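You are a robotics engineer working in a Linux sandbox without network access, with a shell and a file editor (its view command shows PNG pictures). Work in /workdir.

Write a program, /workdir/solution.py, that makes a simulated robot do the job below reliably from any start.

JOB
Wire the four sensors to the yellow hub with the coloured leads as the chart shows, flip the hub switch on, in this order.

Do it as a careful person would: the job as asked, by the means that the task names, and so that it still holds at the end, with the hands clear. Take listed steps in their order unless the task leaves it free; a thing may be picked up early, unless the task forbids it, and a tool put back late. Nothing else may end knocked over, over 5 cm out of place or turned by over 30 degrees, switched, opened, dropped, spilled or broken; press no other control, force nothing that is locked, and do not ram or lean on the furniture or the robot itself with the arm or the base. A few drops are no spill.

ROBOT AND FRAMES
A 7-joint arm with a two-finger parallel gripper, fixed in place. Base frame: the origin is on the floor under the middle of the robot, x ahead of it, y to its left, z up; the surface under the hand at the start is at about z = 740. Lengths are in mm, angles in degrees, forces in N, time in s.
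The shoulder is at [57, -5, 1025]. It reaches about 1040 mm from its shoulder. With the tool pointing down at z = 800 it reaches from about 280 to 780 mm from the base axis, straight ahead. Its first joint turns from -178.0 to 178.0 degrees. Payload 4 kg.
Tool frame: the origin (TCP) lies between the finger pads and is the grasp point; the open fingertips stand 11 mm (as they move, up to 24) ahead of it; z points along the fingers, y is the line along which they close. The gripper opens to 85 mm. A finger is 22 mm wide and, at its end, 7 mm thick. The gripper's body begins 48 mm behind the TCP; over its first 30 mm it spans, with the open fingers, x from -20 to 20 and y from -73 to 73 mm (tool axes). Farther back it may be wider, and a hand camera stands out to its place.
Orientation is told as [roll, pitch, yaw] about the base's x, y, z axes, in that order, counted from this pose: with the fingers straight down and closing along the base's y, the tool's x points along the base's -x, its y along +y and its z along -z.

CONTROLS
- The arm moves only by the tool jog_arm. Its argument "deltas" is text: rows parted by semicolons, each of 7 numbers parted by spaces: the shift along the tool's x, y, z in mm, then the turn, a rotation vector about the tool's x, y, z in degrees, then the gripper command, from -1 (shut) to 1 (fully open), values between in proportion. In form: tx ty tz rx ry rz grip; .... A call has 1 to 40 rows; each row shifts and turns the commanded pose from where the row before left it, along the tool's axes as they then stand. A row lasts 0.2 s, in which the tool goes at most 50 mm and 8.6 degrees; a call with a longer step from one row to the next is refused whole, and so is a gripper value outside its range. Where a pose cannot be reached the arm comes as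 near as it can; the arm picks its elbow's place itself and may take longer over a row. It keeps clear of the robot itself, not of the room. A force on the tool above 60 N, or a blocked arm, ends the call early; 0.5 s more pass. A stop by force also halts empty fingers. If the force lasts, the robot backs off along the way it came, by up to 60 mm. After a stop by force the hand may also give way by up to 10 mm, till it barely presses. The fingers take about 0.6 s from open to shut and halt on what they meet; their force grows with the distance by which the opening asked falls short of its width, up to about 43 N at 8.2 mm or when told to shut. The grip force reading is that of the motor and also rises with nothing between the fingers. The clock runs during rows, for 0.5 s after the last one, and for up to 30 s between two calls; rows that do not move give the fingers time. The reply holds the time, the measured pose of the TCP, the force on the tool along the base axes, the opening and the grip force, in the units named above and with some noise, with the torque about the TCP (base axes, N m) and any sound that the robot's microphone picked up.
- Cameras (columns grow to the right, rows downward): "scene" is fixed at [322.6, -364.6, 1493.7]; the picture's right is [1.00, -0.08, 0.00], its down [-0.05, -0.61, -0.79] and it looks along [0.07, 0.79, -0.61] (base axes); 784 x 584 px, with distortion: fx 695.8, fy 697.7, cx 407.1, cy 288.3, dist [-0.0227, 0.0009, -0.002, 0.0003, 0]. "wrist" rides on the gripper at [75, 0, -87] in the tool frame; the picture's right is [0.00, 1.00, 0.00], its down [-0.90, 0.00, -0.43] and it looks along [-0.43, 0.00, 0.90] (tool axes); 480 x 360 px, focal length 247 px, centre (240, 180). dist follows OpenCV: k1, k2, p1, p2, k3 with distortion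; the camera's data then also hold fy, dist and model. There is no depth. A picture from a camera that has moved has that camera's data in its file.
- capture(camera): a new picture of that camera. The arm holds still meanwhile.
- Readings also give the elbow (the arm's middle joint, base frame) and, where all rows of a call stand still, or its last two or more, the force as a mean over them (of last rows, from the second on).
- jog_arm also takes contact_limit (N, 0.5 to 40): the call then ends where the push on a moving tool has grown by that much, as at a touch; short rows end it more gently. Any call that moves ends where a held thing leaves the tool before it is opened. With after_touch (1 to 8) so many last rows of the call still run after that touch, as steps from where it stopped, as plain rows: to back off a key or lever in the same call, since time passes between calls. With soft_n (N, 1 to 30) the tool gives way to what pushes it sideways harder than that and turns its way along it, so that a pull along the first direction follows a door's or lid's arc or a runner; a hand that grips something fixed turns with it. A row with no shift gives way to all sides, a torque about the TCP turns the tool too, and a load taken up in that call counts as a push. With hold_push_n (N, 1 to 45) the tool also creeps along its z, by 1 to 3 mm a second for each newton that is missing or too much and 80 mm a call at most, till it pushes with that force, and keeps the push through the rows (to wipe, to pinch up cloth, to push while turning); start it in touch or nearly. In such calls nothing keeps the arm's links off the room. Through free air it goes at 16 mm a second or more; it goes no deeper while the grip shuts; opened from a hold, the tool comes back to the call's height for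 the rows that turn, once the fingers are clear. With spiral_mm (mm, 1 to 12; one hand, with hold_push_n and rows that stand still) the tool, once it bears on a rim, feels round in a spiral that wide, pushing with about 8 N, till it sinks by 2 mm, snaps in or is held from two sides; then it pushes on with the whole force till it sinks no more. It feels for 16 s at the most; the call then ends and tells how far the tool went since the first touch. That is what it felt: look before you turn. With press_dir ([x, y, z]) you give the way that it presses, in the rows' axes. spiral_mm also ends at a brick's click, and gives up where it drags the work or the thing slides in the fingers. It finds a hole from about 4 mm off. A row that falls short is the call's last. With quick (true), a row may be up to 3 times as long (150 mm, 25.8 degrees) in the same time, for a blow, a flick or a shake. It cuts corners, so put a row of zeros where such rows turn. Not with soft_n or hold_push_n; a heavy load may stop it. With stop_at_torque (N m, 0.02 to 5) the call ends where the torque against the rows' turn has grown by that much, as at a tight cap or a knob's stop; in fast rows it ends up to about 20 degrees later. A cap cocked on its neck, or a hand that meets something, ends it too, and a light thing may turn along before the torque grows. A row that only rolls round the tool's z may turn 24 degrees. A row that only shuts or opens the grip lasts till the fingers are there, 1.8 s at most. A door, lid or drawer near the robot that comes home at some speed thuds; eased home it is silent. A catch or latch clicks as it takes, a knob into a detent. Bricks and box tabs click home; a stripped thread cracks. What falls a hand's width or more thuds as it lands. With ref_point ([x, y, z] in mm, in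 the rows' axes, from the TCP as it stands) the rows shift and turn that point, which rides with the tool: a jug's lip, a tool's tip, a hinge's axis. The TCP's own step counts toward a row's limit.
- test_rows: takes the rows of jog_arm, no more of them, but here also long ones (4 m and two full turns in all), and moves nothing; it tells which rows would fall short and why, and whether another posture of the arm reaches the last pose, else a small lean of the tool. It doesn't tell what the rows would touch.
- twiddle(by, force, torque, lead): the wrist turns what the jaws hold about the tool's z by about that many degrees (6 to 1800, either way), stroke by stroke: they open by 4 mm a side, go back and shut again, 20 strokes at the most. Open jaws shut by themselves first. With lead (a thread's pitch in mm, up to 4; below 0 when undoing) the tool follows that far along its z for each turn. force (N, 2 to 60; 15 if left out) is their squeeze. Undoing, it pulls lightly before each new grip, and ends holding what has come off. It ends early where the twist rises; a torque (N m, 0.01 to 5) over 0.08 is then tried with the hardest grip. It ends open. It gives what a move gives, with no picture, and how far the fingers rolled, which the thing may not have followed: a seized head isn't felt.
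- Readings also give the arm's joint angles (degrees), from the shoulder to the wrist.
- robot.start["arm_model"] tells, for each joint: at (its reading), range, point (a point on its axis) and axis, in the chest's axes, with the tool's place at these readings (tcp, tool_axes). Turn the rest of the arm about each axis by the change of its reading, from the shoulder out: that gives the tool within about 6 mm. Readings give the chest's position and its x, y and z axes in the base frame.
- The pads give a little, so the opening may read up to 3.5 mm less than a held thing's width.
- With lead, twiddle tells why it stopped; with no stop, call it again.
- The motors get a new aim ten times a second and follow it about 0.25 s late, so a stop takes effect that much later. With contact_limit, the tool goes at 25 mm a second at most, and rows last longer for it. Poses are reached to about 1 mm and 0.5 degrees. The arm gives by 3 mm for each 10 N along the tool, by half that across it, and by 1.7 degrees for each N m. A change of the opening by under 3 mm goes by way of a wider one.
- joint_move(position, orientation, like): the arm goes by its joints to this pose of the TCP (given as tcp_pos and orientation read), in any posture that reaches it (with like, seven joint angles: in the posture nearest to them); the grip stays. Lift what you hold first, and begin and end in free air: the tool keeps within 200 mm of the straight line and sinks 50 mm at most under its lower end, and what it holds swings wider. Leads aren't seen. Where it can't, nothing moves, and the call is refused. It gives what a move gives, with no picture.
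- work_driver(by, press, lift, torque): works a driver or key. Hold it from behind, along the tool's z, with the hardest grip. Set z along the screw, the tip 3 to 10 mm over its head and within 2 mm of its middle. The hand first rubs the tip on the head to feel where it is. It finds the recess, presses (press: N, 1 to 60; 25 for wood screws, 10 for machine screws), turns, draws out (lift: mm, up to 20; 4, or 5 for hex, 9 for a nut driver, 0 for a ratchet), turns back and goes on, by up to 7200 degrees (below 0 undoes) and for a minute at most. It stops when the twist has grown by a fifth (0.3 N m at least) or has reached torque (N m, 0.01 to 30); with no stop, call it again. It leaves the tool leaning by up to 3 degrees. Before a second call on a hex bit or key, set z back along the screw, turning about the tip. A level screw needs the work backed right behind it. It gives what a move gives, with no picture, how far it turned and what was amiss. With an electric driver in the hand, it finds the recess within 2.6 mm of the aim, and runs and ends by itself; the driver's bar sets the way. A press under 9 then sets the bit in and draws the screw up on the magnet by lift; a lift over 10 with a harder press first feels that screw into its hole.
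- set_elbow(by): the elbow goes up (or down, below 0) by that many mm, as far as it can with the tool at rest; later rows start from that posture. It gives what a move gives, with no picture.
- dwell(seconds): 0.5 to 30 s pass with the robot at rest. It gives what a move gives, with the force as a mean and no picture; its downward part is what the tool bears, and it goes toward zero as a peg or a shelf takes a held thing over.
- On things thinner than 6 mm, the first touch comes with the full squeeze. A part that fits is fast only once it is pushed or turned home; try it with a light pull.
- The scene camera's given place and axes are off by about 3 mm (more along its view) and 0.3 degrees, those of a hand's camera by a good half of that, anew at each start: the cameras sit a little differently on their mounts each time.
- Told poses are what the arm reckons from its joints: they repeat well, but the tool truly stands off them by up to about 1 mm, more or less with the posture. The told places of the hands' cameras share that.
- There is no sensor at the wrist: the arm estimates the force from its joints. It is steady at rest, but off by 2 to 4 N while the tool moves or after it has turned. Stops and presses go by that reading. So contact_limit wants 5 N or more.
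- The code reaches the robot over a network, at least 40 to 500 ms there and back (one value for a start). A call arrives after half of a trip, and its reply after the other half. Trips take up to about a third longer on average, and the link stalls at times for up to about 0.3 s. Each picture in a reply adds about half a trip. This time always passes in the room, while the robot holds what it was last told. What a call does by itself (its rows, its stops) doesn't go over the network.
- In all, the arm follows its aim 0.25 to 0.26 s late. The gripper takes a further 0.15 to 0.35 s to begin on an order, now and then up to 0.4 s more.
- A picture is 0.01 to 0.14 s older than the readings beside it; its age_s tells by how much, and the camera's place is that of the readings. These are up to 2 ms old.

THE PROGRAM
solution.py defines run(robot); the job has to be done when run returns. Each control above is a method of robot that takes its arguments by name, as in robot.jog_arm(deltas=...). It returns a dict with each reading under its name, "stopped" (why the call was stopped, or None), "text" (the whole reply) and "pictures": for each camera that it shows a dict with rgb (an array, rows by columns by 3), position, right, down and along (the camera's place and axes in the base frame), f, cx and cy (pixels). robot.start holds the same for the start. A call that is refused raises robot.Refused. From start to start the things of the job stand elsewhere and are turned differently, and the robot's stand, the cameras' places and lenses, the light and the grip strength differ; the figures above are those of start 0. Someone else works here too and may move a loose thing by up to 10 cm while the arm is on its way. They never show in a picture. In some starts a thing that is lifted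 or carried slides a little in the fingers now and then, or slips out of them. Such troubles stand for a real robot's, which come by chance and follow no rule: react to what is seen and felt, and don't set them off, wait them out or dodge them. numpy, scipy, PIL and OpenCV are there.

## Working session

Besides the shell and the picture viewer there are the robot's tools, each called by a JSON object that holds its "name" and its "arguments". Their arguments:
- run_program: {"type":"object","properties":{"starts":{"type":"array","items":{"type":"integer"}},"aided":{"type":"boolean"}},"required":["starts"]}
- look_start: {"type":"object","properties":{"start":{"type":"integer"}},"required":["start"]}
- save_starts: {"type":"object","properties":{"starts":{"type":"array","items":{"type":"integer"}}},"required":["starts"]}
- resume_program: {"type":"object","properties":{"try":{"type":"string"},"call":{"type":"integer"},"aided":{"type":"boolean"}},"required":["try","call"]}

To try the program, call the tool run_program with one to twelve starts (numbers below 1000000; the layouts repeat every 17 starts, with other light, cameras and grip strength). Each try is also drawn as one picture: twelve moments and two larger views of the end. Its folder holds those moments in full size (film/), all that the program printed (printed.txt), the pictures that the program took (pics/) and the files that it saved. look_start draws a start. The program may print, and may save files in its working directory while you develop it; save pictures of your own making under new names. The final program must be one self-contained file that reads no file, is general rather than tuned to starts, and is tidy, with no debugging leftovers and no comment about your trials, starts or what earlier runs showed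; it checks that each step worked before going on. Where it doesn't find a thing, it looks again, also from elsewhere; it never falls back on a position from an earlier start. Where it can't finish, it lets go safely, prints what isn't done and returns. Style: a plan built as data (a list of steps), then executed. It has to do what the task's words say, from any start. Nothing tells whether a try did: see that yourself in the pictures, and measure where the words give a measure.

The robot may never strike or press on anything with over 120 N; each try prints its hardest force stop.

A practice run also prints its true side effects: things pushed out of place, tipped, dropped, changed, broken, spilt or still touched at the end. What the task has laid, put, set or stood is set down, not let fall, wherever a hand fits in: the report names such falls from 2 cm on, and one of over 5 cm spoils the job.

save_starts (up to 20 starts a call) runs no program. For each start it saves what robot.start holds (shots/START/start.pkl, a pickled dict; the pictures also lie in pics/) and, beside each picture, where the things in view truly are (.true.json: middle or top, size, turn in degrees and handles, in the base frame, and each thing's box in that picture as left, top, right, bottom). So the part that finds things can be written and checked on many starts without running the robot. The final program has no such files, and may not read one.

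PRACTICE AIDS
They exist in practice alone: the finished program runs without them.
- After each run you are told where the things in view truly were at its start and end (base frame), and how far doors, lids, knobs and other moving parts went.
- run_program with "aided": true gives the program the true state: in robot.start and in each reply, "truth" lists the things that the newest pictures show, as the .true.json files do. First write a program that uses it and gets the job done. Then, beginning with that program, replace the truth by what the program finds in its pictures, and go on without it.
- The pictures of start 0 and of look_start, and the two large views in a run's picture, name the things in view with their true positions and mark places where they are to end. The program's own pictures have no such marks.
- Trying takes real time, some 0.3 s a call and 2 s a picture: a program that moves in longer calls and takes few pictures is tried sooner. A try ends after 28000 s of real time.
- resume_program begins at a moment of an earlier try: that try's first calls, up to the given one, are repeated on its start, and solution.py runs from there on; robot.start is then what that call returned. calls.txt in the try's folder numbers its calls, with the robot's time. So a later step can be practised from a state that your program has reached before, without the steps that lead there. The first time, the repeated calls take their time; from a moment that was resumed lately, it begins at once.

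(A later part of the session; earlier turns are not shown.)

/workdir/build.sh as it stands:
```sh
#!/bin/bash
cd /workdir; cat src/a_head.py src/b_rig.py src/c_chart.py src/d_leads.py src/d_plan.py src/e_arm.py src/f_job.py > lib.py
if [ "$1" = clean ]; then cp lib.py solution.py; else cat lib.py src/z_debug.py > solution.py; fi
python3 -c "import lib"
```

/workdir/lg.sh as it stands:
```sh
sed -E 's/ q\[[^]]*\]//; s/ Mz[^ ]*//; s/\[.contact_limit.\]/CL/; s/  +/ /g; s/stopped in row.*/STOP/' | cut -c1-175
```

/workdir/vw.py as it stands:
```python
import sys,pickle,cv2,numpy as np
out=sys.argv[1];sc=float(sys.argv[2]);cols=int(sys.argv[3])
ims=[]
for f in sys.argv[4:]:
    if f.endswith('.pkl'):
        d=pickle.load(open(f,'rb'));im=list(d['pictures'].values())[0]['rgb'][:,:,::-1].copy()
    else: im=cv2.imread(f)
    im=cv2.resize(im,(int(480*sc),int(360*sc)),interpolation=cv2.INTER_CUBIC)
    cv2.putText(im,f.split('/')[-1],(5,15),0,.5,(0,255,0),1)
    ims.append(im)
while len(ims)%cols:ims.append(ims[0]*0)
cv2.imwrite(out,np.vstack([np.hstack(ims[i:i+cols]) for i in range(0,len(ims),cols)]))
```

{"name": "run_program", "arguments": {"starts": [700012,2081,2012,700002,700025,700038,700037,700011,2049,2023,700030,2053]}}

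```text
start 700012: the program ran to its end; ended at 445 s after 286 calls; force stops 0; side effects: none; picture: runs/039_start700012/film.png
truly, at the start (base frame, mm): yellow lead middle [130.0, 324.0, 743.0]; yellow plug middle [227.0, 412.0, 747.0], turned -59.0 degrees; yellow plug middle [253.0, 366.0, 747.0], turned -63.0 degrees; black lead middle [319.0, 295.0, 743.0]; black plug middle [438.0, 345.0, 747.0], turned -80.0 degrees; black plug middle [452.0, 291.0, 747.0], turned -80.0 degrees; orange lead middle [451.0, 71.0, 743.0]; orange plug middle [526.0, 178.0, 747.0], turned -47.0 degrees; orange plug middle [563.0, 139.0, 747.0], turned -47.0 degrees; blue lead middle [244.0, 351.0, 744.0]; blue plug middle [339.0, 475.0, 747.0], turned -46.0 degrees; blue plug middle [339.0, 392.0, 747.0], turned -41.0 degrees; hub switch middle [489.0, 419.0, 831.0], turned to 0.0 degrees (shut 0.0, open 90.0)
truly, at the end (base frame, mm): yellow lead middle [283.0, 396.0, 762.0]; yellow plug middle [293.0, 554.0, 785.0], turned -45.0 degrees; yellow plug middle [444.0, 402.0, 785.0], turned -45.0 degrees; black lead middle [419.0, 265.0, 760.0]; black plug middle [416.0, 430.0, 784.0], turned -45.0 degrees; black plug middle [586.0, 261.0, 785.0], turned -45.0 degrees; orange lead middle [487.0, 184.0, 762.0]; orange plug middle [529.0, 317.0, 785.0], turned -45.0 degrees; orange plug middle [625.0, 222.0, 786.0], turned -45.0 degrees; blue lead middle [336.0, 348.0, 762.0]; blue plug middle [331.0, 515.0, 785.0], turned -45.0 degrees; blue plug middle [501.0, 346.0, 785.0], turned -45.0 degrees; hub switch middle [489.0, 419.0, 831.0], turned to 90.0 degrees (shut 0.0, open 90.0); wiring chart middle [604.0, 591.0, 873.0], turned -47.0 degrees
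truly, parts that move: hub switch turns from 0 (shut) to 90 (open) degrees: 0 at the start, 0 to 90 on the way, 90 at the end
The chart shows yellow: LOW to 3, blue: MID to 5, black: HIGH to 2, orange: TOP to 6
Done: the sensors are wired as the chart shows and the hub is switched on.

start 2081: the program ran to its end; ended at 574 s after 358 calls; force stops 0; side effects: none; picture: runs/039_start2081/film.png
truly, at the start (base frame, mm): yellow lead middle [232.0, 426.0, 743.0]; yellow plug middle [292.0, 543.0, 747.0], turned -39.0 degrees; yellow plug middle [334.0, 509.0, 747.0], turned -39.0 degrees; black lead middle [392.0, 243.0, 744.0]; black plug middle [476.0, 336.0, 747.0], turned -50.0 degrees; black plug middle [514.0, 300.0, 747.0], turned -54.0 degrees; orange lead middle [370.0, 104.0, 743.0]; orange plug middle [473.0, 181.0, 747.0], turned -61.0 degrees; orange plug middle [498.0, 137.0, 747.0], turned -67.0 degrees; blue lead middle [273.0, 233.0, 743.0]; blue plug middle [316.0, 356.0, 747.0], turned -31.0 degrees; blue plug middle [362.0, 328.0, 747.0], turned -32.0 degrees; hub switch middle [489.0, 419.0, 831.0], turned to 0.0 degrees (shut 0.0, open 90.0)
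truly, at the end (base frame, mm): yellow lead middle [284.0, 395.0, 762.0]; yellow plug middle [293.0, 554.0, 785.0], turned -45.0 degrees; yellow plug middle [444.0, 402.0, 785.0], turned -46.0 degrees; black lead middle [418.0, 266.0, 764.0]; black plug middle [416.0, 430.0, 785.0], turned -45.0 degrees; black plug middle [586.0, 261.0, 786.0], turned -45.0 degrees; orange lead middle [485.0, 187.0, 760.0]; orange plug middle [529.0, 318.0, 785.0], turned -47.0 degrees; orange plug middle [625.0, 222.0, 785.0], turned -45.0 degrees; blue lead middle [336.0, 348.0, 761.0]; blue plug middle [331.0, 515.0, 785.0], turned -45.0 degrees; blue plug middle [501.0, 346.0, 785.0], turned -45.0 degrees; hub switch middle [489.0, 419.0, 831.0], turned to 90.0 degrees (shut 0.0, open 90.0); wiring chart middle [604.0, 607.0, 873.0], turned -46.0 degrees
truly, parts that move: hub switch turns from 0 (shut) to 90 (open) degrees: 0 at the start, 0 to 90 on the way, 90 at the end
The chart shows yellow: LOW to 3, blue: MID to 5, black: HIGH to 2, orange: TOP to 6
Done: the sensors are wired as the chart shows and the hub is switched on.

start 2012: the program ran to its end; ended at 559 s after 285 calls; force stops 0; side effects: none; picture: runs/039_start2012/film.png
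truly, at the start (base frame, mm): yellow lead middle [163.0, 441.0, 743.0]; yellow plug middle [219.0, 559.0, 747.0], turned -37.0 degrees; yellow plug middle [262.0, 526.0, 747.0], turned -37.0 degrees; black lead middle [343.0, 233.0, 743.0]; black plug middle [428.0, 332.0, 747.0], turned -52.0 degrees; black plug middle [461.0, 290.0, 747.0], turned -52.0 degrees; orange lead middle [513.0, 101.0, 743.0]; orange plug middle [519.0, 232.0, 747.0], turned -15.0 degrees; orange plug middle [572.0, 218.0, 747.0], turned -15.0 degrees; blue lead middle [272.0, 243.0, 744.0]; blue plug middle [292.0, 371.0, 747.0], turned -20.0 degrees; blue plug middle [339.0, 355.0, 747.0], turned -21.0 degrees; hub switch middle [454.0, 454.0, 831.0], turned to 0.0 degrees (shut 0.0, open 90.0)
truly, at the end (base frame, mm): yellow lead middle [258.0, 423.0, 761.0]; yellow plug middle [257.0, 589.0, 785.0], turned -45.0 degrees; yellow plug middle [409.0, 437.0, 785.0], turned -45.0 degrees; black lead middle [385.0, 299.0, 761.0]; black plug middle [381.0, 466.0, 785.0], turned -45.0 degrees; black plug middle [550.0, 296.0, 785.0], turned -45.0 degrees; orange lead middle [451.0, 219.0, 762.0]; orange plug middle [494.0, 353.0, 785.0], turned -45.0 degrees; orange plug middle [590.0, 257.0, 785.0], turned -45.0 degrees; blue lead middle [295.0, 398.0, 762.0]; blue plug middle [296.0, 550.0, 786.0], turned -45.0 degrees; blue plug middle [465.0, 381.0, 785.0], turned -46.0 degrees; hub switch middle [454.0, 454.0, 831.0], turned to 90.0 degrees (shut 0.0, open 90.0); wiring chart middle [550.0, 643.0, 873.0], turned -45.0 degrees
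truly, parts that move: hub switch turns from 0 (shut) to 90 (open) degrees: 0 at the start, 0 to 90 on the way, 90 at the end
The chart shows yellow: LOW to 3, blue: MID to 5, black: HIGH to 2, orange: TOP to 6
Done: the sensors are wired as the chart shows and the hub is switched on.

start 700002: the program ran to its end; ended at 513 s after 280 calls; force stops 0; side effects: none; picture: runs/039_start700002/film.png
truly, at the start (base frame, mm): yellow lead middle [350.0, 170.0, 744.0]; yellow plug middle [481.0, 208.0, 747.0], turned -82.0 degrees; yellow plug middle [472.0, 161.0, 747.0], turned -85.0 degrees; black lead middle [363.0, -109.0, 743.0]; black plug middle [482.0, -55.0, 747.0], turned -77.0 degrees; black plug middle [494.0, -107.0, 747.0], turned -77.0 degrees; orange lead middle [371.0, -224.0, 743.0]; orange plug middle [498.0, -193.0, 747.0], turned -88.0 degrees; orange plug middle [500.0, -247.0, 747.0], turned -88.0 degrees; blue lead middle [391.0, 79.0, 743.0]; blue plug middle [517.0, 42.0, 747.0], turned -117.0 degrees; blue plug middle [491.0, -6.0, 747.0], turned -119.0 degrees; hub switch middle [592.0, 0.0, 831.0], turned to 0.0 degrees (shut 0.0, open 90.0)
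truly, at the end (base frame, mm): yellow lead middle [431.0, 121.0, 762.0]; yellow plug middle [549.0, 235.0, 785.0], turned -90.0 degrees; yellow plug middle [549.0, 20.0, 785.0], turned -90.0 degrees; black lead middle [434.0, -56.0, 760.0]; black plug middle [549.0, 60.0, 785.0], turned -90.0 degrees; black plug middle [549.0, -180.0, 785.0], turned -90.0 degrees; orange lead middle [424.0, -164.0, 762.0]; orange plug middle [549.0, -100.0, 785.0], turned -90.0 degrees; orange plug middle [549.0, -235.0, 785.0], turned -90.0 degrees; blue lead middle [433.0, 63.0, 763.0]; blue plug middle [549.0, 180.0, 785.0], turned -90.0 degrees; blue plug middle [549.0, -60.0, 785.0], turned -90.0 degrees; hub switch middle [592.0, 0.0, 831.0], turned to 90.0 degrees (shut 0.0, open 90.0); wiring chart middle [792.0, 16.0, 873.0], turned -87.0 degrees
truly, parts that move: hub switch turns from 0 (shut) to 90 (open) degrees: 0 at the start, 0 to 90 on the way, 90 at the end
The chart shows yellow: LOW to 3, blue: MID to 5, black: HIGH to 2, orange: TOP to 6
Done: the sensors are wired as the chart shows and the hub is switched on.

start 700025: the program ran to its end; ended at 629 s after 386 calls; force stops 0; side effects: none; picture: runs/039_start700025/film.png
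truly, at the start (base frame, mm): yellow lead middle [196.0, 366.0, 744.0]; yellow plug middle [227.0, 493.0, 747.0], turned -25.0 degrees; yellow plug middle [276.0, 470.0, 747.0], turned -26.0 degrees; black lead middle [356.0, 322.0, 743.0]; black plug middle [469.0, 387.0, 747.0], turned -72.0 degrees; black plug middle [486.0, 336.0, 747.0], turned -72.0 degrees; orange lead middle [504.0, 180.0, 743.0]; orange plug middle [565.0, 296.0, 747.0], turned -40.0 degrees; orange plug middle [607.0, 261.0, 747.0], turned -40.0 degrees; blue lead middle [251.0, 391.0, 743.0]; blue plug middle [351.0, 476.0, 747.0], turned -62.0 degrees; blue plug middle [376.0, 428.0, 747.0], turned -62.0 degrees; hub switch middle [489.0, 489.0, 831.0], turned to 0.0 degrees (shut 0.0, open 90.0)
truly, at the end (base frame, mm): yellow lead middle [280.0, 470.0, 762.0]; yellow plug middle [293.0, 625.0, 785.0], turned -45.0 degrees; yellow plug middle [444.0, 473.0, 785.0], turned -46.0 degrees; black lead middle [425.0, 332.0, 759.0]; black plug middle [416.0, 501.0, 785.0], turned -45.0 degrees; black plug middle [586.0, 331.0, 785.0], turned -45.0 degrees; orange lead middle [485.0, 257.0, 761.0]; orange plug middle [529.0, 388.0, 785.0], turned -46.0 degrees; orange plug middle [625.0, 293.0, 785.0], turned -45.0 degrees; blue lead middle [333.0, 422.0, 762.0]; blue plug middle [331.0, 586.0, 786.0], turned -46.0 degrees; blue plug middle [501.0, 416.0, 785.0], turned -46.0 degrees; hub switch middle [489.0, 489.0, 831.0], turned to 90.0 degrees (shut 0.0, open 90.0); wiring chart middle [659.0, 617.0, 873.0], turned -47.0 degrees
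truly, parts that move: hub switch turns from 0 (shut) to 90 (open) degrees: 0 at the start, 0 to 90 on the way, 90 at the end
The chart shows yellow: LOW to 3, blue: MID to 5, black: HIGH to 2, orange: TOP to 6
seat plug 8 of 8: the fingers closed to 0.0 mm, not on the blue plug alone
seat plug 8 of 8: the blue plug is no longer seen under the hand
The blue plug did not snap into MID; it is laid down for a new grip.
Done: the sensors are wired as the chart shows and the hub is switched on.

start 700038: the program ran to its end; ended at 508 s after 281 calls; force stops 0; side effects: none; picture: runs/039_start700038/film.png
truly, at the start (base frame, mm): yellow lead middle [101.0, 446.0, 743.0]; yellow plug middle [223.0, 493.0, 747.0], turned -81.0 degrees; yellow plug middle [232.0, 439.0, 747.0], turned -81.0 degrees; black lead middle [355.0, 269.0, 743.0]; black plug middle [424.0, 380.0, 747.0], turned -44.0 degrees; black plug middle [463.0, 342.0, 747.0], turned -44.0 degrees; orange lead middle [384.0, 164.0, 743.0]; orange plug middle [473.0, 259.0, 747.0], turned -55.0 degrees; orange plug middle [504.0, 215.0, 747.0], turned -55.0 degrees; blue lead middle [292.0, 364.0, 743.0]; blue plug middle [340.0, 486.0, 747.0], turned -33.0 degrees; blue plug middle [385.0, 456.0, 747.0], turned -33.0 degrees; hub switch middle [489.0, 489.0, 831.0], turned to 0.0 degrees (shut 0.0, open 90.0)
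truly, at the end (base frame, mm): yellow lead middle [283.0, 466.0, 762.0]; yellow plug middle [293.0, 625.0, 785.0], turned -45.0 degrees; yellow plug middle [444.0, 473.0, 785.0], turned -45.0 degrees; black lead middle [410.0, 349.0, 761.0]; black plug middle [416.0, 501.0, 785.0], turned -45.0 degrees; black plug middle [586.0, 332.0, 785.0], turned -45.0 degrees; orange lead middle [479.0, 267.0, 762.0]; orange plug middle [529.0, 388.0, 785.0], turned -46.0 degrees; orange plug middle [625.0, 292.0, 786.0], turned -45.0 degrees; blue lead middle [356.0, 407.0, 763.0]; blue plug middle [331.0, 586.0, 785.0], turned -45.0 degrees; blue plug middle [501.0, 416.0, 785.0], turned -45.0 degrees; hub switch middle [489.0, 489.0, 831.0], turned to 89.9 degrees (shut 0.0, open 90.0); wiring chart middle [667.0, 582.0, 873.0], turned -46.0 degrees
truly, parts that move: hub switch turns from 0 (shut) to 90 (open) degrees: 0 at the start, 0 to 90 on the way, 89.9 at the end
The chart shows yellow: LOW to 3, blue: MID to 5, black: HIGH to 2, orange: TOP to 6
Done: the sensors are wired as the chart shows and the hub is switched on.

start 700037: the program ran to its end; ended at 652 s after 412 calls; force stops 0; side effects: none; picture: runs/039_start700037/film.png
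truly, at the start (base frame, mm): yellow lead middle [243.0, 539.0, 743.0]; yellow plug middle [332.0, 636.0, 747.0], turned -54.0 degrees; yellow plug middle [363.0, 592.0, 747.0], turned -54.0 degrees; black lead middle [432.0, 269.0, 743.0]; black plug middle [491.0, 386.0, 747.0], turned -39.0 degrees; black plug middle [533.0, 352.0, 747.0], turned -39.0 degrees; orange lead middle [622.0, 207.0, 743.0]; orange plug middle [643.0, 336.0, 747.0], turned -21.0 degrees; orange plug middle [694.0, 317.0, 747.0], turned -21.0 degrees; blue lead middle [350.0, 374.0, 743.0]; blue plug middle [409.0, 491.0, 747.0], turned -39.0 degrees; blue plug middle [451.0, 457.0, 747.0], turned -39.0 degrees; hub switch middle [525.0, 525.0, 831.0], turned to 0.0 degrees (shut 0.0, open 90.0)
truly, at the end (base frame, mm): yellow lead middle [318.0, 502.0, 763.0]; yellow plug middle [328.0, 660.0, 785.0], turned -44.0 degrees; yellow plug middle [480.0, 508.0, 785.0], turned -45.0 degrees; black lead middle [445.0, 391.0, 761.0]; black plug middle [452.0, 536.0, 785.0], turned -45.0 degrees; black plug middle [621.0, 367.0, 785.0], turned -45.0 degrees; orange lead middle [522.0, 290.0, 762.0]; orange plug middle [565.0, 423.0, 785.0], turned -45.0 degrees; orange plug middle [660.0, 328.0, 785.0], turned -45.0 degrees; blue lead middle [403.0, 441.0, 762.0]; blue plug middle [367.0, 621.0, 785.0], turned -44.0 degrees; blue plug middle [536.0, 452.0, 785.0], turned -45.0 degrees; hub switch middle [525.0, 525.0, 831.0], turned to 89.7 degrees (shut 0.0, open 90.0); wiring chart middle [673.0, 656.0, 873.0], turned -45.0 degrees
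truly, parts that move: hub switch turns from 0 (shut) to 90 (open) degrees: 0 at the start, 0 to 89.7 on the way, 89.7 at the end
The chart shows yellow: LOW to 3, blue: MID to 5, black: HIGH to 2, orange: TOP to 6
Done: the sensors are wired as the chart shows and the hub is switched on.

start 700011: the program ran to its end; ended at 510 s after 313 calls; force stops 0; side effects: none; picture: runs/039_start700011/film.png
truly, at the start (base frame, mm): yellow lead middle [131.0, 532.0, 743.0]; yellow plug middle [243.0, 599.0, 747.0], turned -71.0 degrees; yellow plug middle [261.0, 548.0, 747.0], turned -71.0 degrees; black lead middle [361.0, 262.0, 744.0]; black plug middle [411.0, 383.0, 747.0], turned -36.0 degrees; black plug middle [455.0, 351.0, 747.0], turned -36.0 degrees; orange lead middle [334.0, 127.0, 743.0]; orange plug middle [390.0, 245.0, 747.0], turned -37.0 degrees; orange plug middle [433.0, 213.0, 747.0], turned -37.0 degrees; blue lead middle [257.0, 355.0, 743.0]; blue plug middle [280.0, 483.0, 747.0], turned -22.0 degrees; blue plug middle [330.0, 463.0, 747.0], turned -22.0 degrees; hub switch middle [419.0, 489.0, 831.0], turned to 0.0 degrees (shut 0.0, open 90.0)
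truly, at the end (base frame, mm): yellow lead middle [214.0, 465.0, 762.0]; yellow plug middle [222.0, 625.0, 785.0], turned -45.0 degrees; yellow plug middle [374.0, 473.0, 785.0], turned -46.0 degrees; black lead middle [350.0, 333.0, 763.0]; black plug middle [346.0, 501.0, 785.0], turned -45.0 degrees; black plug middle [515.0, 332.0, 785.0], turned -46.0 degrees; orange lead middle [421.0, 249.0, 761.0]; orange plug middle [459.0, 388.0, 785.0], turned -45.0 degrees; orange plug middle [554.0, 293.0, 785.0], turned -45.0 degrees; blue lead middle [261.0, 423.0, 760.0]; blue plug middle [261.0, 586.0, 785.0], turned -45.0 degrees; blue plug middle [430.0, 417.0, 785.0], turned -46.0 degrees; hub switch middle [419.0, 489.0, 831.0], turned to 90.0 degrees (shut 0.0, open 90.0)
truly, parts that move: hub switch turns from 0 (shut) to 90 (open) degrees: 0 at the start, 0 to 90 on the way, 90 at the end
The chart shows yellow: LOW to 3, blue: MID to 5, black: HIGH to 2, orange: TOP to 6
Done: the sensors are wired as the chart shows and the hub is switched on.

start 2049: the program ran to its end; ended at 503 s after 290 calls; force stops 0; side effects: none; picture: runs/039_start2049/film.png
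truly, at the start (base frame, mm): yellow lead middle [155.0, 450.0, 743.0]; yellow plug middle [246.0, 543.0, 747.0], turned -56.0 degrees; yellow plug middle [277.0, 499.0, 747.0], turned -57.0 degrees; black lead middle [420.0, 347.0, 743.0]; black plug middle [466.0, 469.0, 747.0], turned -32.0 degrees; black plug middle [511.0, 440.0, 747.0], turned -32.0 degrees; orange lead middle [459.0, 204.0, 743.0]; orange plug middle [523.0, 318.0, 747.0], turned -41.0 degrees; orange plug middle [564.0, 282.0, 747.0], turned -41.0 degrees; blue lead middle [273.0, 475.0, 743.0]; blue plug middle [373.0, 559.0, 747.0], turned -62.0 degrees; blue plug middle [399.0, 511.0, 747.0], turned -62.0 degrees; hub switch middle [525.0, 525.0, 831.0], turned to 0.0 degrees (shut 0.0, open 90.0)
truly, at the end (base frame, mm): yellow lead middle [318.0, 502.0, 762.0]; yellow plug middle [328.0, 660.0, 785.0], turned -45.0 degrees; yellow plug middle [480.0, 508.0, 785.0], turned -45.0 degrees; black lead middle [455.0, 370.0, 762.0]; black plug middle [452.0, 536.0, 785.0], turned -45.0 degrees; black plug middle [621.0, 367.0, 785.0], turned -45.0 degrees; orange lead middle [517.0, 296.0, 761.0]; orange plug middle [565.0, 423.0, 785.0], turned -45.0 degrees; orange plug middle [660.0, 328.0, 785.0], turned -45.0 degrees; blue lead middle [371.0, 454.0, 762.0]; blue plug middle [367.0, 621.0, 785.0], turned -45.0 degrees; blue plug middle [536.0, 452.0, 785.0], turned -45.0 degrees; hub switch middle [525.0, 525.0, 831.0], turned to 90.0 degrees (shut 0.0, open 90.0); wiring chart middle [665.0, 665.0, 873.0], turned -44.0 degrees
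truly, parts that move: hub switch turns from 0 (shut) to 90 (open) degrees: 0 at the start, 0 to 90 on the way, 90 at the end
The chart shows yellow: LOW to 3, blue: MID to 5, black: HIGH to 2, orange: TOP to 6
Done: the sensors are wired as the chart shows and the hub is switched on.

start 2023: the program ran to its end; ended at 581 s after 354 calls; force stops 0; side effects: none; picture: runs/039_start2023/film.png
truly, at the start (base frame, mm): yellow lead middle [115.0, 454.0, 743.0]; yellow plug middle [204.0, 549.0, 747.0], turned -55.0 degrees; yellow plug middle [236.0, 505.0, 747.0], turned -55.0 degrees; black lead middle [332.0, 182.0, 743.0]; black plug middle [364.0, 308.0, 747.0], turned -25.0 degrees; black plug middle [413.0, 285.0, 747.0], turned -25.0 degrees; orange lead middle [436.0, 142.0, 743.0]; orange plug middle [494.0, 260.0, 747.0], turned -39.0 degrees; orange plug middle [536.0, 226.0, 747.0], turned -39.0 degrees; blue lead middle [287.0, 331.0, 743.0]; blue plug middle [344.0, 448.0, 747.0], turned -38.0 degrees; blue plug middle [386.0, 415.0, 747.0], turned -38.0 degrees; hub switch middle [454.0, 454.0, 831.0], turned to 0.0 degrees (shut 0.0, open 90.0)
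truly, at the end (base frame, mm): yellow lead middle [243.0, 437.0, 762.0]; yellow plug middle [257.0, 590.0, 785.0], turned -45.0 degrees; yellow plug middle [409.0, 438.0, 785.0], turned -46.0 degrees; black lead middle [384.0, 299.0, 762.0]; black plug middle [381.0, 466.0, 785.0], turned -45.0 degrees; black plug middle [551.0, 296.0, 785.0], turned -45.0 degrees; orange lead middle [451.0, 219.0, 761.0]; orange plug middle [494.0, 353.0, 785.0], turned -45.0 degrees; orange plug middle [589.0, 257.0, 785.0], turned -45.0 degrees; blue lead middle [297.0, 388.0, 761.0]; blue plug middle [296.0, 551.0, 785.0], turned -45.0 degrees; blue plug middle [466.0, 381.0, 785.0], turned -46.0 degrees; hub switch middle [454.0, 454.0, 831.0], turned to 90.0 degrees (shut 0.0, open 90.0); wiring chart middle [654.0, 542.0, 873.0], turned -47.0 degrees
truly, parts that move: hub switch turns from 0 (shut) to 90 (open) degrees: 0 at the start, 0 to 90 on the way, 90 at the end
The chart shows yellow: LOW to 3, blue: MID to 5, black: HIGH to 2, orange: TOP to 6
seat plug 8 of 8: the plug slipped out of the fingers
Done: the sensors are wired as the chart shows and the hub is switched on.

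start 700030: the program ran to its end; ended at 466 s after 286 calls; force stops 0; side effects: none; picture: runs/039_start700030/film.png
truly, at the start (base frame, mm): yellow lead middle [192.0, 512.0, 743.0]; yellow plug middle [234.0, 629.0, 747.0], turned -40.0 degrees; yellow plug middle [295.0, 605.0, 747.0], turned -35.0 degrees; black lead middle [365.0, 224.0, 743.0]; black plug middle [393.0, 352.0, 747.0], turned -24.0 degrees; black plug middle [441.0, 329.0, 747.0], turned -30.0 degrees; orange lead middle [394.0, 253.0, 745.0]; orange plug middle [513.0, 307.0, 747.0], turned -79.0 degrees; orange plug middle [525.0, 254.0, 747.0], turned -76.0 degrees; blue lead middle [206.0, 483.0, 745.0]; blue plug middle [329.0, 530.0, 747.0], turned -79.0 degrees; blue plug middle [336.0, 477.0, 747.0], turned -78.0 degrees; hub switch middle [489.0, 489.0, 831.0], turned to 0.0 degrees (shut 0.0, open 90.0)
truly, at the end (base frame, mm): yellow lead middle [286.0, 464.0, 762.0]; yellow plug middle [293.0, 625.0, 785.0], turned -45.0 degrees; yellow plug middle [445.0, 473.0, 785.0], turned -45.0 degrees; black lead middle [420.0, 334.0, 762.0]; black plug middle [416.0, 501.0, 785.0], turned -44.0 degrees; black plug middle [586.0, 332.0, 785.0], turned -46.0 degrees; orange lead middle [482.0, 260.0, 761.0]; orange plug middle [529.0, 388.0, 785.0], turned -45.0 degrees; orange plug middle [625.0, 293.0, 785.0], turned -45.0 degrees; blue lead middle [336.0, 419.0, 762.0]; blue plug middle [331.0, 586.0, 785.0], turned -45.0 degrees; blue plug middle [501.0, 416.0, 785.0], turned -45.0 degrees; hub switch middle [489.0, 489.0, 831.0], turned to 90.0 degrees (shut 0.0, open 90.0); wiring chart middle [638.0, 625.0, 873.0], turned -48.0 degrees
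truly, parts that move: hub switch turns from 0 (shut) to 90 (open) degrees: 0 at the start, 0 to 90 on the way, 90 at the end
The chart shows yellow: LOW to 3, blue: MID to 5, black: HIGH to 2, orange: TOP to 6
Done: the sensors are wired as the chart shows and the hub is switched on.

start 2053: the program ran to its end; ended at 499 s after 315 calls; force stops 0; side effects: none; picture: runs/039_start2053/film.png
truly, at the start (base frame, mm): yellow lead middle [209.0, 326.0, 743.0]; yellow plug middle [239.0, 454.0, 747.0], turned -25.0 degrees; yellow plug middle [288.0, 431.0, 747.0], turned -25.0 degrees; black lead middle [415.0, 126.0, 744.0]; black plug middle [422.0, 257.0, 747.0], turned -15.0 degrees; black plug middle [474.0, 243.0, 747.0], turned -15.0 degrees; orange lead middle [516.0, 25.0, 743.0]; orange plug middle [551.0, 151.0, 747.0], turned -27.0 degrees; orange plug middle [599.0, 127.0, 747.0], turned -27.0 degrees; blue lead middle [386.0, 218.0, 743.0]; blue plug middle [419.0, 345.0, 747.0], turned -26.0 degrees; blue plug middle [467.0, 321.0, 747.0], turned -26.0 degrees; hub switch middle [525.0, 383.0, 831.0], turned to 0.0 degrees (shut 0.0, open 90.0); wiring chart middle [706.0, 491.0, 873.0], turned -47.0 degrees
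truly, at the end (base frame, mm): yellow lead middle [332.0, 353.0, 789.0]; yellow plug middle [328.0, 518.0, 785.0], turned -43.0 degrees; yellow plug middle [479.0, 367.0, 785.0], turned -46.0 degrees; black lead middle [455.0, 228.0, 764.0]; black plug middle [452.0, 395.0, 785.0], turned -45.0 degrees; black plug middle [621.0, 225.0, 785.0], turned -45.0 degrees; orange lead middle [522.0, 149.0, 761.0]; orange plug middle [565.0, 282.0, 785.0], turned -45.0 degrees; orange plug middle [660.0, 186.0, 785.0], turned -45.0 degrees; blue lead middle [371.0, 313.0, 760.0]; blue plug middle [367.0, 479.0, 785.0], turned -44.0 degrees; blue plug middle [536.0, 310.0, 785.0], turned -45.0 degrees; hub switch middle [525.0, 383.0, 831.0], turned to 90.0 degrees (shut 0.0, open 90.0); wiring chart middle [706.0, 491.0, 873.0], turned -47.0 degrees
truly, parts that move: hub switch turns from 0 (shut) to 90 (open) degrees: 0 at the start, 0 to 90 on the way, 90 at the end
The chart shows yellow: LOW to 3, blue: MID to 5, black: HIGH to 2, orange: TOP to 6
Done: the sensors are wired as the chart shows and the hub is switched on.
```

View /workdir/runs/039_start2053/film.png

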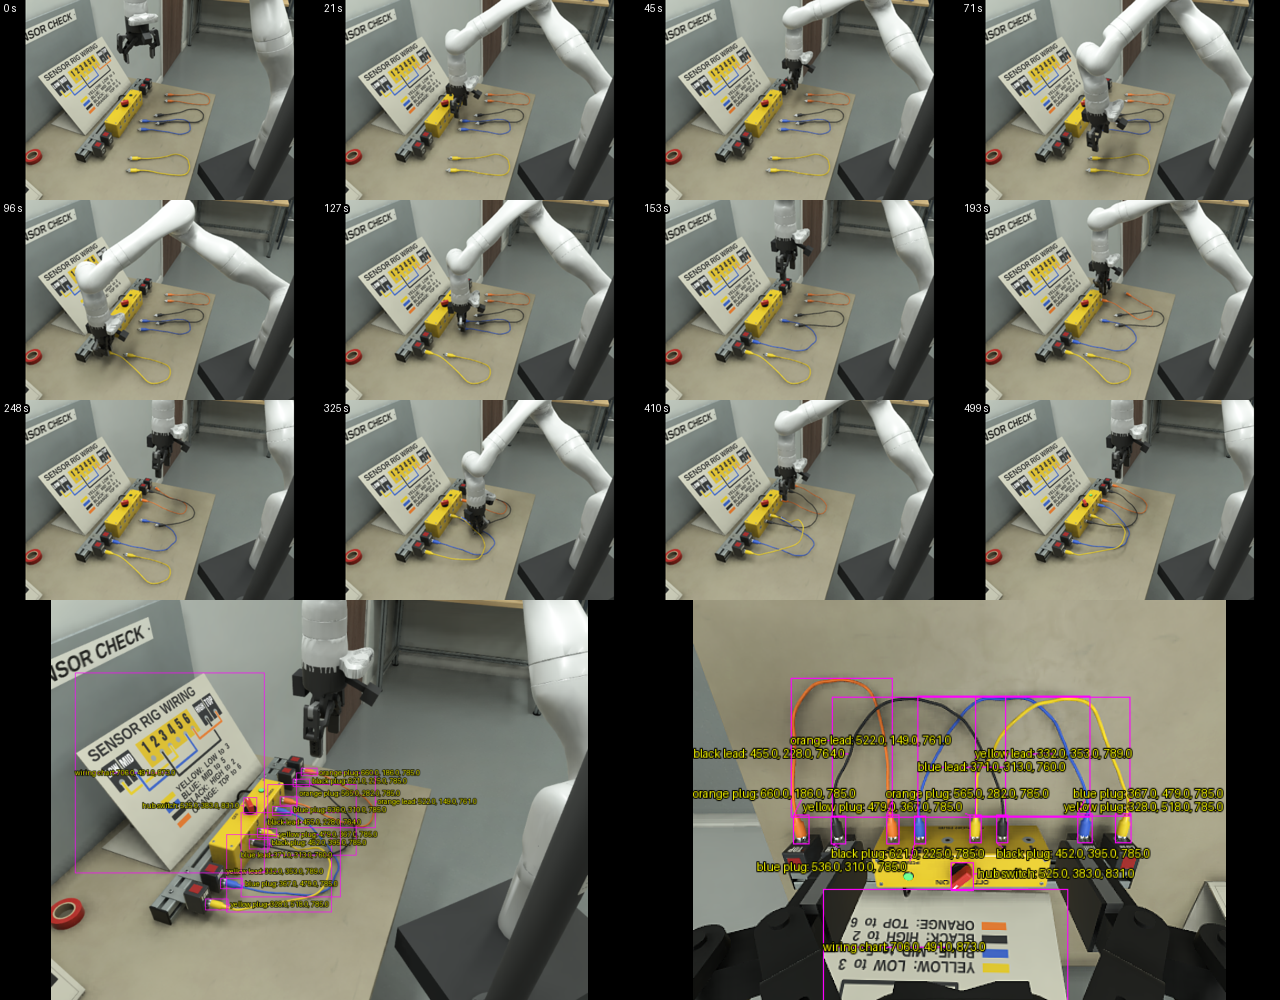

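```bash
cd /workdir && ls runs/039_start2023 && ls runs/039_start2023/pics/*.png | wc -l && fs=$(ls runs/039_start2023/pics/*wrist.png | tail -29 | head -24) && python3 vw.py v/a.png 0.6 6 $fs
```

```text
calls.txt
film
film.png
pics
printed.txt
solution.py
115
```

View /workdir/v/a.png

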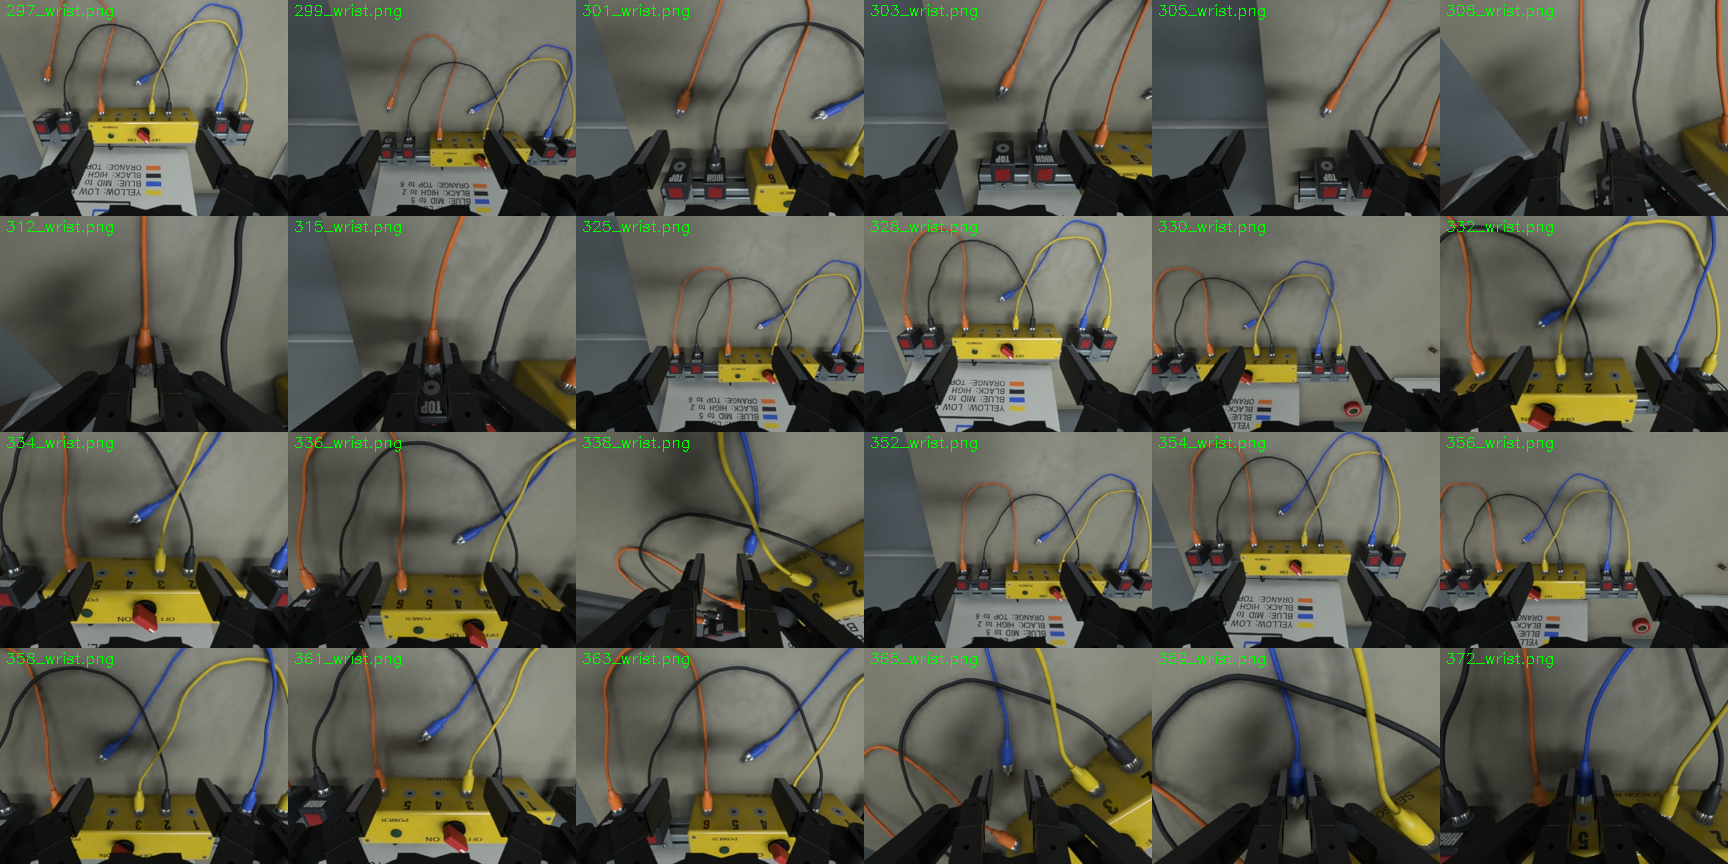

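```bash
cd /workdir && cp solution.py solution_v7_clean.py && ./build.sh && echo ok
```

```text
ok
```

{"name": "run_program", "arguments": {"starts": [2023,680007,700037,700025], "aided": true}}

```text
start 2023: the program ran to its end; ended at 595 s after 366 calls; force stops 0; side effects: none; picture: runs/040_start2023/film.png
truly, at the start (base frame, mm): yellow lead middle [115.0, 454.0, 743.0]; yellow plug middle [204.0, 549.0, 747.0], turned -55.0 degrees; yellow plug middle [236.0, 505.0, 747.0], turned -55.0 degrees; black lead middle [332.0, 182.0, 743.0]; black plug middle [364.0, 308.0, 747.0], turned -25.0 degrees; black plug middle [413.0, 285.0, 747.0], turned -25.0 degrees; orange lead middle [436.0, 142.0, 743.0]; orange plug middle [494.0, 260.0, 747.0], turned -39.0 degrees; orange plug middle [536.0, 226.0, 747.0], turned -39.0 degrees; blue lead middle [287.0, 331.0, 743.0]; blue plug middle [344.0, 448.0, 747.0], turned -38.0 degrees; blue plug middle [386.0, 415.0, 747.0], turned -38.0 degrees; hub switch middle [454.0, 454.0, 831.0], turned to 0.0 degrees (shut 0.0, open 90.0)
truly, at the end (base frame, mm): yellow lead middle [244.0, 436.0, 762.0]; yellow plug middle [257.0, 589.0, 785.0], turned -45.0 degrees; yellow plug middle [409.0, 438.0, 785.0], turned -46.0 degrees; black lead middle [385.0, 299.0, 762.0]; black plug middle [381.0, 466.0, 785.0], turned -45.0 degrees; black plug middle [551.0, 296.0, 785.0], turned -45.0 degrees; orange lead middle [451.0, 219.0, 761.0]; orange plug middle [494.0, 353.0, 785.0], turned -45.0 degrees; orange plug middle [589.0, 257.0, 785.0], turned -45.0 degrees; blue lead middle [297.0, 387.0, 761.0]; blue plug middle [296.0, 551.0, 785.0], turned -45.0 degrees; blue plug middle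 [466.0, 381.0, 785.0], turned -45.0 degrees; hub switch middle [454.0, 454.0, 831.0], turned to 90.0 degrees (shut 0.0, open 90.0); wiring chart middle [654.0, 542.0, 873.0], turned -47.0 degrees
truly, parts that move: hub switch turns from 0 (shut) to 90 (open) degrees: 0 at the start, 0 to 90 on the way, 90 at the end
The chart shows yellow: LOW to 3, blue: MID to 5, black: HIGH to 2, orange: TOP to 6
seat plug 8 of 8: the plug slipped out of the fingers
Done: the sensors are wired as the chart shows and the hub is switched on.

start 680007: the program ran to its end; ended at 580 s after 374 calls; force stops 0; side effects: none; picture: runs/040_start680007/film.png
truly, at the start (base frame, mm): yellow lead middle [232.0, 426.0, 743.0]; yellow plug middle [292.0, 543.0, 747.0], turned -39.0 degrees; yellow plug middle [334.0, 509.0, 747.0], turned -39.0 degrees; black lead middle [392.0, 243.0, 744.0]; black plug middle [476.0, 336.0, 747.0], turned -50.0 degrees; black plug middle [514.0, 300.0, 747.0], turned -54.0 degrees; orange lead middle [370.0, 104.0, 743.0]; orange plug middle [473.0, 181.0, 747.0], turned -61.0 degrees; orange plug middle [498.0, 137.0, 747.0], turned -67.0 degrees; blue lead middle [273.0, 233.0, 743.0]; blue plug middle [316.0, 356.0, 747.0], turned -31.0 degrees; blue plug middle [362.0, 328.0, 747.0], turned -32.0 degrees; hub switch middle [489.0, 419.0, 831.0], turned to 0.0 degrees (shut 0.0, open 90.0)
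truly, at the end (base frame, mm): yellow lead middle [284.0, 395.0, 762.0]; yellow plug middle [293.0, 554.0, 785.0], turned -45.0 degrees; yellow plug middle [444.0, 402.0, 785.0], turned -45.0 degrees; black lead middle [418.0, 265.0, 763.0]; black plug middle [416.0, 430.0, 785.0], turned -44.0 degrees; black plug middle [586.0, 261.0, 785.0], turned -45.0 degrees; orange lead middle [493.0, 178.0, 761.0]; orange plug middle [529.0, 317.0, 785.0], turned -45.0 degrees; orange plug middle [625.0, 222.0, 785.0], turned -45.0 degrees; blue lead middle [335.0, 348.0, 761.0]; blue plug middle [331.0, 515.0, 785.0], turned -45.0 degrees; blue plug middle [501.0, 346.0, 785.0], turned -46.0 degrees; hub switch middle [489.0, 419.0, 831.0], turned to 89.8 degrees (shut 0.0, open 90.0); wiring chart middle [604.0, 607.0, 873.0], turned -46.0 degrees
truly, parts that move: hub switch turns from 0 (shut) to 90 (open) degrees: 0 at the start, 0 to 89.8 on the way, 89.8 at the end
The chart shows yellow: LOW to 3, blue: MID to 5, black: HIGH to 2, orange: TOP to 6
Done: the sensors are wired as the chart shows and the hub is switched on.

start 700037: the program ran to its end; ended at 489 s after 303 calls; force stops 0; side effects: none; picture: runs/040_start700037/film.png
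truly, at the start (base frame, mm): yellow lead middle [243.0, 539.0, 743.0]; yellow plug middle [332.0, 636.0, 747.0], turned -54.0 degrees; yellow plug middle [363.0, 592.0, 747.0], turned -54.0 degrees; black lead middle [432.0, 269.0, 743.0]; black plug middle [491.0, 386.0, 747.0], turned -39.0 degrees; black plug middle [533.0, 352.0, 747.0], turned -39.0 degrees; orange lead middle [622.0, 207.0, 743.0]; orange plug middle [643.0, 336.0, 747.0], turned -21.0 degrees; orange plug middle [694.0, 317.0, 747.0], turned -21.0 degrees; blue lead middle [350.0, 374.0, 743.0]; blue plug middle [409.0, 491.0, 747.0], turned -39.0 degrees; blue plug middle [451.0, 457.0, 747.0], turned -39.0 degrees; hub switch middle [525.0, 525.0, 831.0], turned to 0.0 degrees (shut 0.0, open 90.0)
truly, at the end (base frame, mm): yellow lead middle [318.0, 502.0, 762.0]; yellow plug middle [328.0, 660.0, 785.0], turned -45.0 degrees; yellow plug middle [480.0, 508.0, 785.0], turned -45.0 degrees; black lead middle [453.0, 372.0, 763.0]; black plug middle [452.0, 536.0, 785.0], turned -45.0 degrees; black plug middle [621.0, 367.0, 785.0], turned -45.0 degrees; orange lead middle [522.0, 290.0, 763.0]; orange plug middle [565.0, 423.0, 785.0], turned -45.0 degrees; orange plug middle [660.0, 328.0, 786.0], turned -45.0 degrees; blue lead middle [371.0, 454.0, 761.0]; blue plug middle [367.0, 621.0, 785.0], turned -45.0 degrees; blue plug middle [536.0, 452.0, 785.0], turned -45.0 degrees; hub switch middle [525.0, 525.0, 831.0], turned to 90.0 degrees (shut 0.0, open 90.0); wiring chart middle [673.0, 656.0, 873.0], turned -45.0 degrees
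truly, parts that move: hub switch turns from 0 (shut) to 90 (open) degrees: 0 at the start, 0 to 90 on the way, 90 at the end
The chart shows yellow: LOW to 3, blue: MID to 5, black: HIGH to 2, orange: TOP to 6
Done: the sensors are wired as the chart shows and the hub is switched on.

start 700025: the program ran to its end; ended at 546 s after 333 calls; force stops 0; side effects: none; picture: runs/040_start700025/film.png
truly, at the start (base frame, mm): yellow lead middle [196.0, 366.0, 744.0]; yellow plug middle [227.0, 493.0, 747.0], turned -25.0 degrees; yellow plug middle [276.0, 470.0, 747.0], turned -26.0 degrees; black lead middle [356.0, 322.0, 743.0]; black plug middle [469.0, 387.0, 747.0], turned -72.0 degrees; black plug middle [486.0, 336.0, 747.0], turned -72.0 degrees; orange lead middle [504.0, 180.0, 743.0]; orange plug middle [565.0, 296.0, 747.0], turned -40.0 degrees; orange plug middle [607.0, 261.0, 747.0], turned -40.0 degrees; blue lead middle [251.0, 391.0, 743.0]; blue plug middle [351.0, 476.0, 747.0], turned -62.0 degrees; blue plug middle [376.0, 428.0, 747.0], turned -62.0 degrees; hub switch middle [489.0, 489.0, 831.0], turned to 0.0 degrees (shut 0.0, open 90.0)
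truly, at the end (base frame, mm): yellow lead middle [287.0, 464.0, 762.0]; yellow plug middle [293.0, 625.0, 785.0], turned -45.0 degrees; yellow plug middle [445.0, 472.0, 785.0], turned -44.0 degrees; black lead middle [428.0, 370.0, 774.0]; black plug middle [416.0, 501.0, 786.0], turned -45.0 degrees; black plug middle [586.0, 331.0, 785.0], turned -45.0 degrees; orange lead middle [484.0, 258.0, 761.0]; orange plug middle [529.0, 388.0, 785.0], turned -46.0 degrees; orange plug middle [625.0, 292.0, 785.0], turned -45.0 degrees; blue lead middle [342.0, 414.0, 765.0]; blue plug middle [331.0, 586.0, 784.0], turned -53.0 degrees; blue plug middle [501.0, 416.0, 785.0], turned -45.0 degrees; hub switch middle [489.0, 489.0, 831.0], turned to 90.0 degrees (shut 0.0, open 90.0); wiring chart middle [659.0, 617.0, 873.0], turned -47.0 degrees
truly, parts that move: hub switch turns from 0 (shut) to 90 (open) degrees: 0 at the start, 0 to 90 on the way, 90 at the end
The chart shows yellow: LOW to 3, blue: MID to 5, black: HIGH to 2, orange: TOP to 6
seat plug 8 of 8: the fingers closed to 0.0 mm, not on the blue plug alone
Done: the sensors are wired as the chart shows and the hub is switched on.
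```

```bash
cd /workdir && grep -B9 -A2 'slipped' runs/040_start2023/log.txt | ./lg.sh; echo; grep 'HANDLE\|take\|park\|NOTE\|TROUBLE' runs/040_start700025/log.txt | cut -c1-110; awk '/HANDLE/{b=""} {b=b"\n"$0} END{print b}' runs/040_start700025/log.txt | ./lg.sh | head -30; python3 vw.py v/a.png 0.75 5 $(ls runs/040_start700025/pics/*wrist.png | tail -11 | head -10)
```

```text
 take blu[-102.3 -3.6 7. ] y-58 p0 q0.91 open 28 back -17 side -42 cost 3.8 [-116.1 18.4 27.4] lean 24 T[-42.4 179. 45.1] y-1 t90 T[-102.7 -4.1 7.1] y-58 t90
 jog#307 t496.9 [-163.3 16.2 77.5] r[ 0.1 -23.8 -58. ] F[ 0.4 -2.7 -2.3] w27.5 [] 
 jog#309 t501.9 [-116.5 18.8 27.5] r[ 0.1 -23.8 -58. ] F[-1.8 1.6 1.4] w27.5 CL 
 jog#310 t503.3 [-116.2 19.2 28.5] r[ 0.2 -23.8 -58. ] F[-1.2 0.8 3.2] w12.5 [] 
 park at [-115. -30. 7.] -31
 jog#311 t504.6 [-116. 20.4 33. ] r[ 0.2 -23.7 -58. ] F[-0.5 0.2 -1.3] w2.3 CL 
 jog#312 t505.5 [-116. 20.2 33.1] r[ 0.1 -23.8 -58. ] F[-0.4 0.1 -1.5] w2.3 [] 
 fly120 lean 6
 jog#313 t515.4 [-138.2 -17. 67. ] r[ 0.2 -23.8 -30.7] F[ 1.1 -0.2 2.4] w2.0 CL 
!! TROUBLE in handle_plug the plug slipped out of the fingers
 jog#314 t516.5 [-138.1 -17. 67.2] r[ 0.2 -23.8 -30.7] F[ 1. -0.3 2.5] w2.0 [] 
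 jog#315 t519.0 [-139. -17.6 32.4] r[ 0.4 -24. -30.8] F[-2.5 2.4 1.1] w2.0 CL STOP

HANDLE#50 bla[-86.3 -57.8   7. ] y-27 p0 q0.84 -> 2
  take bla[-85.9 -58.2   7. ] y-27 p0 q0.90 open 28 back -4 side 0 cost 0.3 [-89.5 -56.4  25.5] lean -0 T[-86.
HANDLE#78 blu[-121.7   36.7    7. ] y-17 p0 q0.76 -> 5
  take blu[-122.4   36.4    7. ] y-17 p0 q0.93 open 28 back -4 side -9 cost 0.2 [-126.2   37.6   25.5] lean -0
HANDLE#106 ora[ -82.7 -191.     7. ] y5 p0 q0.72 -> 6
  take ora[ -82.5 -190.9    7. ] y5 p0 q0.95 open 28 back -4 side 0 cost 0.2 [ -86.5 -191.2   25.5] lean -0 T[
HANDLE#134 bla[-118.3 -101.4    7. ] y-36 p0 q0.75 -> HIGH
  take bla[-118.5 -101.6    7. ] y-35 p0 q0.73 open 28 back -4 side -36 cost 0.4 [-121.7  -99.3   25.5] lean -
HANDLE#162 ora[ -76.2 -242.6    7. ] y-41 p0 q0.83 -> TOP
  take ora[ -76.4 -242.2    7. ] y-41 p0 q0.94 open 28 back -4 side 0 cost 0.3 [ -79.5 -239.6   25.5] lean -0 
HANDLE#191 yel[-182.4  188.3    7. ] y21 p0 q0.80 -> LOW
  take yel[-182.1  188.7    7. ] y20 p0 q0.93 open 28 back -4 side 0 cost 0.0 [-185.8  187.3   25.5] lean -0 T
HANDLE#220 yel[-140.7  126.9    7. ] y-25 p0 q0.73 -> 3
  take yel[-140.   126.8    7. ] y-25 p0 q0.93 open 28 back -4 side 0 cost 0.1 [-143.7  128.5   25.5] lean -0 
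HANDLE#247 blu[-65.   86.5   7. ] y44 p0 q0.69 -> MID
  take blu[-65.9  86.1   7. ] y43 p0 q0.90 open 21 back -60 side 42 cost 8.4 [-117.4   42.6   27. ] lean 20 T[
!! TROUBLE in handle_plug the fingers closed to 0.0 mm, not on the blue plug alone
HANDLE#266 blu[-64.1  73.3   7. ] y47 p0 q0.64 -> MID
  take blu[-64.6  73.6   7. ] y48 p0 q0.82 open 21 back -60 side -45 cost 7.6 [-113.7   27.3   27. ] lean 20 T
  park at [-100.   90.    7.] 28
HANDLE#290 blu[-94.4  45.7   9. ] y-24 p-7 q0.54 -> MID
  take blu[-94.6  45.8   8.5] y-24 p-5 q0.83 open 28 back -4 side 33 cost 3.1 [-104.4   50.2   28.8] lean 19 T

HANDLE#290 blu[-94.4 45.7 9. ] y-24 p-7 q0.54 -> MID
scan#292 blu[-94.6 45.8 8.5] y-24 p-5 q0.83
 take blu[-94.6 45.8 8.5] y-24 p-5 q0.83 open 28 back -4 side 33 cost 3.1 [-104.4 50.2 28.8] lean 19 T[-95.8 46.4 7.9] y-19 t88 T[-43.4 -59.6 44.9] y0 t90
 jog#298 t480.9 [-106.8 88.1 81.8] r[ -0. -18.3 -24.3] F[-2. -2.5 -0.9] w28.7 [] 
 jog#300 t485.3 [-104.5 50.6 29.7] r[ -0. -18.4 -24.2] F[-0.6 -0.1 1.9] w28.4 CL 
 jog#301 t486.7 [-104.6 50.6 29.8] r[ -0. -18.4 -24.2] F[-1.1 -0.8 1.7] w14.5 [] 
 view#302 in hand T[-95.1 47.1 7.9] y-17 t88 T[-43.4 -59.6 44.9] y0 t90
 shift -2.0
 jog#303 t488.1 [-112.2 51.4 34.2] r[ -0. -18.4 -24.2] F[ 1.9 0.8 -0.7] w14.5 CL 
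 fly120 lean 4
 jog#304 t502.3 [-78.8 179.8 66.8] r[ -0.1 -23.8 -0.2] F[-1.7 0.8 0.9] w14.5 CL 
 insert MID held [-2. -0. 22.9]
 view#305 in hand T[-67. 180. 45.9] y-14 t93 T[-43.4 -59.6 44.9] y0 t90
 shift 1.0
 jog#306 t503.7 [-67.9 180.3 67.2] r[ -0.1 -23.8 -0.1] F[ 0.6 1.2 -0.7] w14.5 CL 
 jog#307 t509.5 [-53.2 180.5 65. ] r[ -0.5 -22.4 0.1] F[-16.8 -2.8 1.4] w14.5 CL snap 
 jog#308 t510.4 [-53.1 180.5 65.3] r[ -0.4 -22.1 -0.1] F[-2.9 -2.1 -1.2] w14.5 [] 
 inserted True [ 0.3 0.3 -1.2]
 jog#309 t511.8 [-51.7 180.8 66.2] r[ -0.4 -22.1 -0.1] F[ 0.8 -1.1 -0.7] w25.2 [] 
LOOK
 shift -1.5
 shift -1.5
 shift -1.5
 shift -1.5
 shift -0.5
 shift -1.5
 shift -1.5
 shift -2.0
POSTURE from [ 22.2 29.8 -47. 77.5 -158.4 -81.9 -23.6]
```

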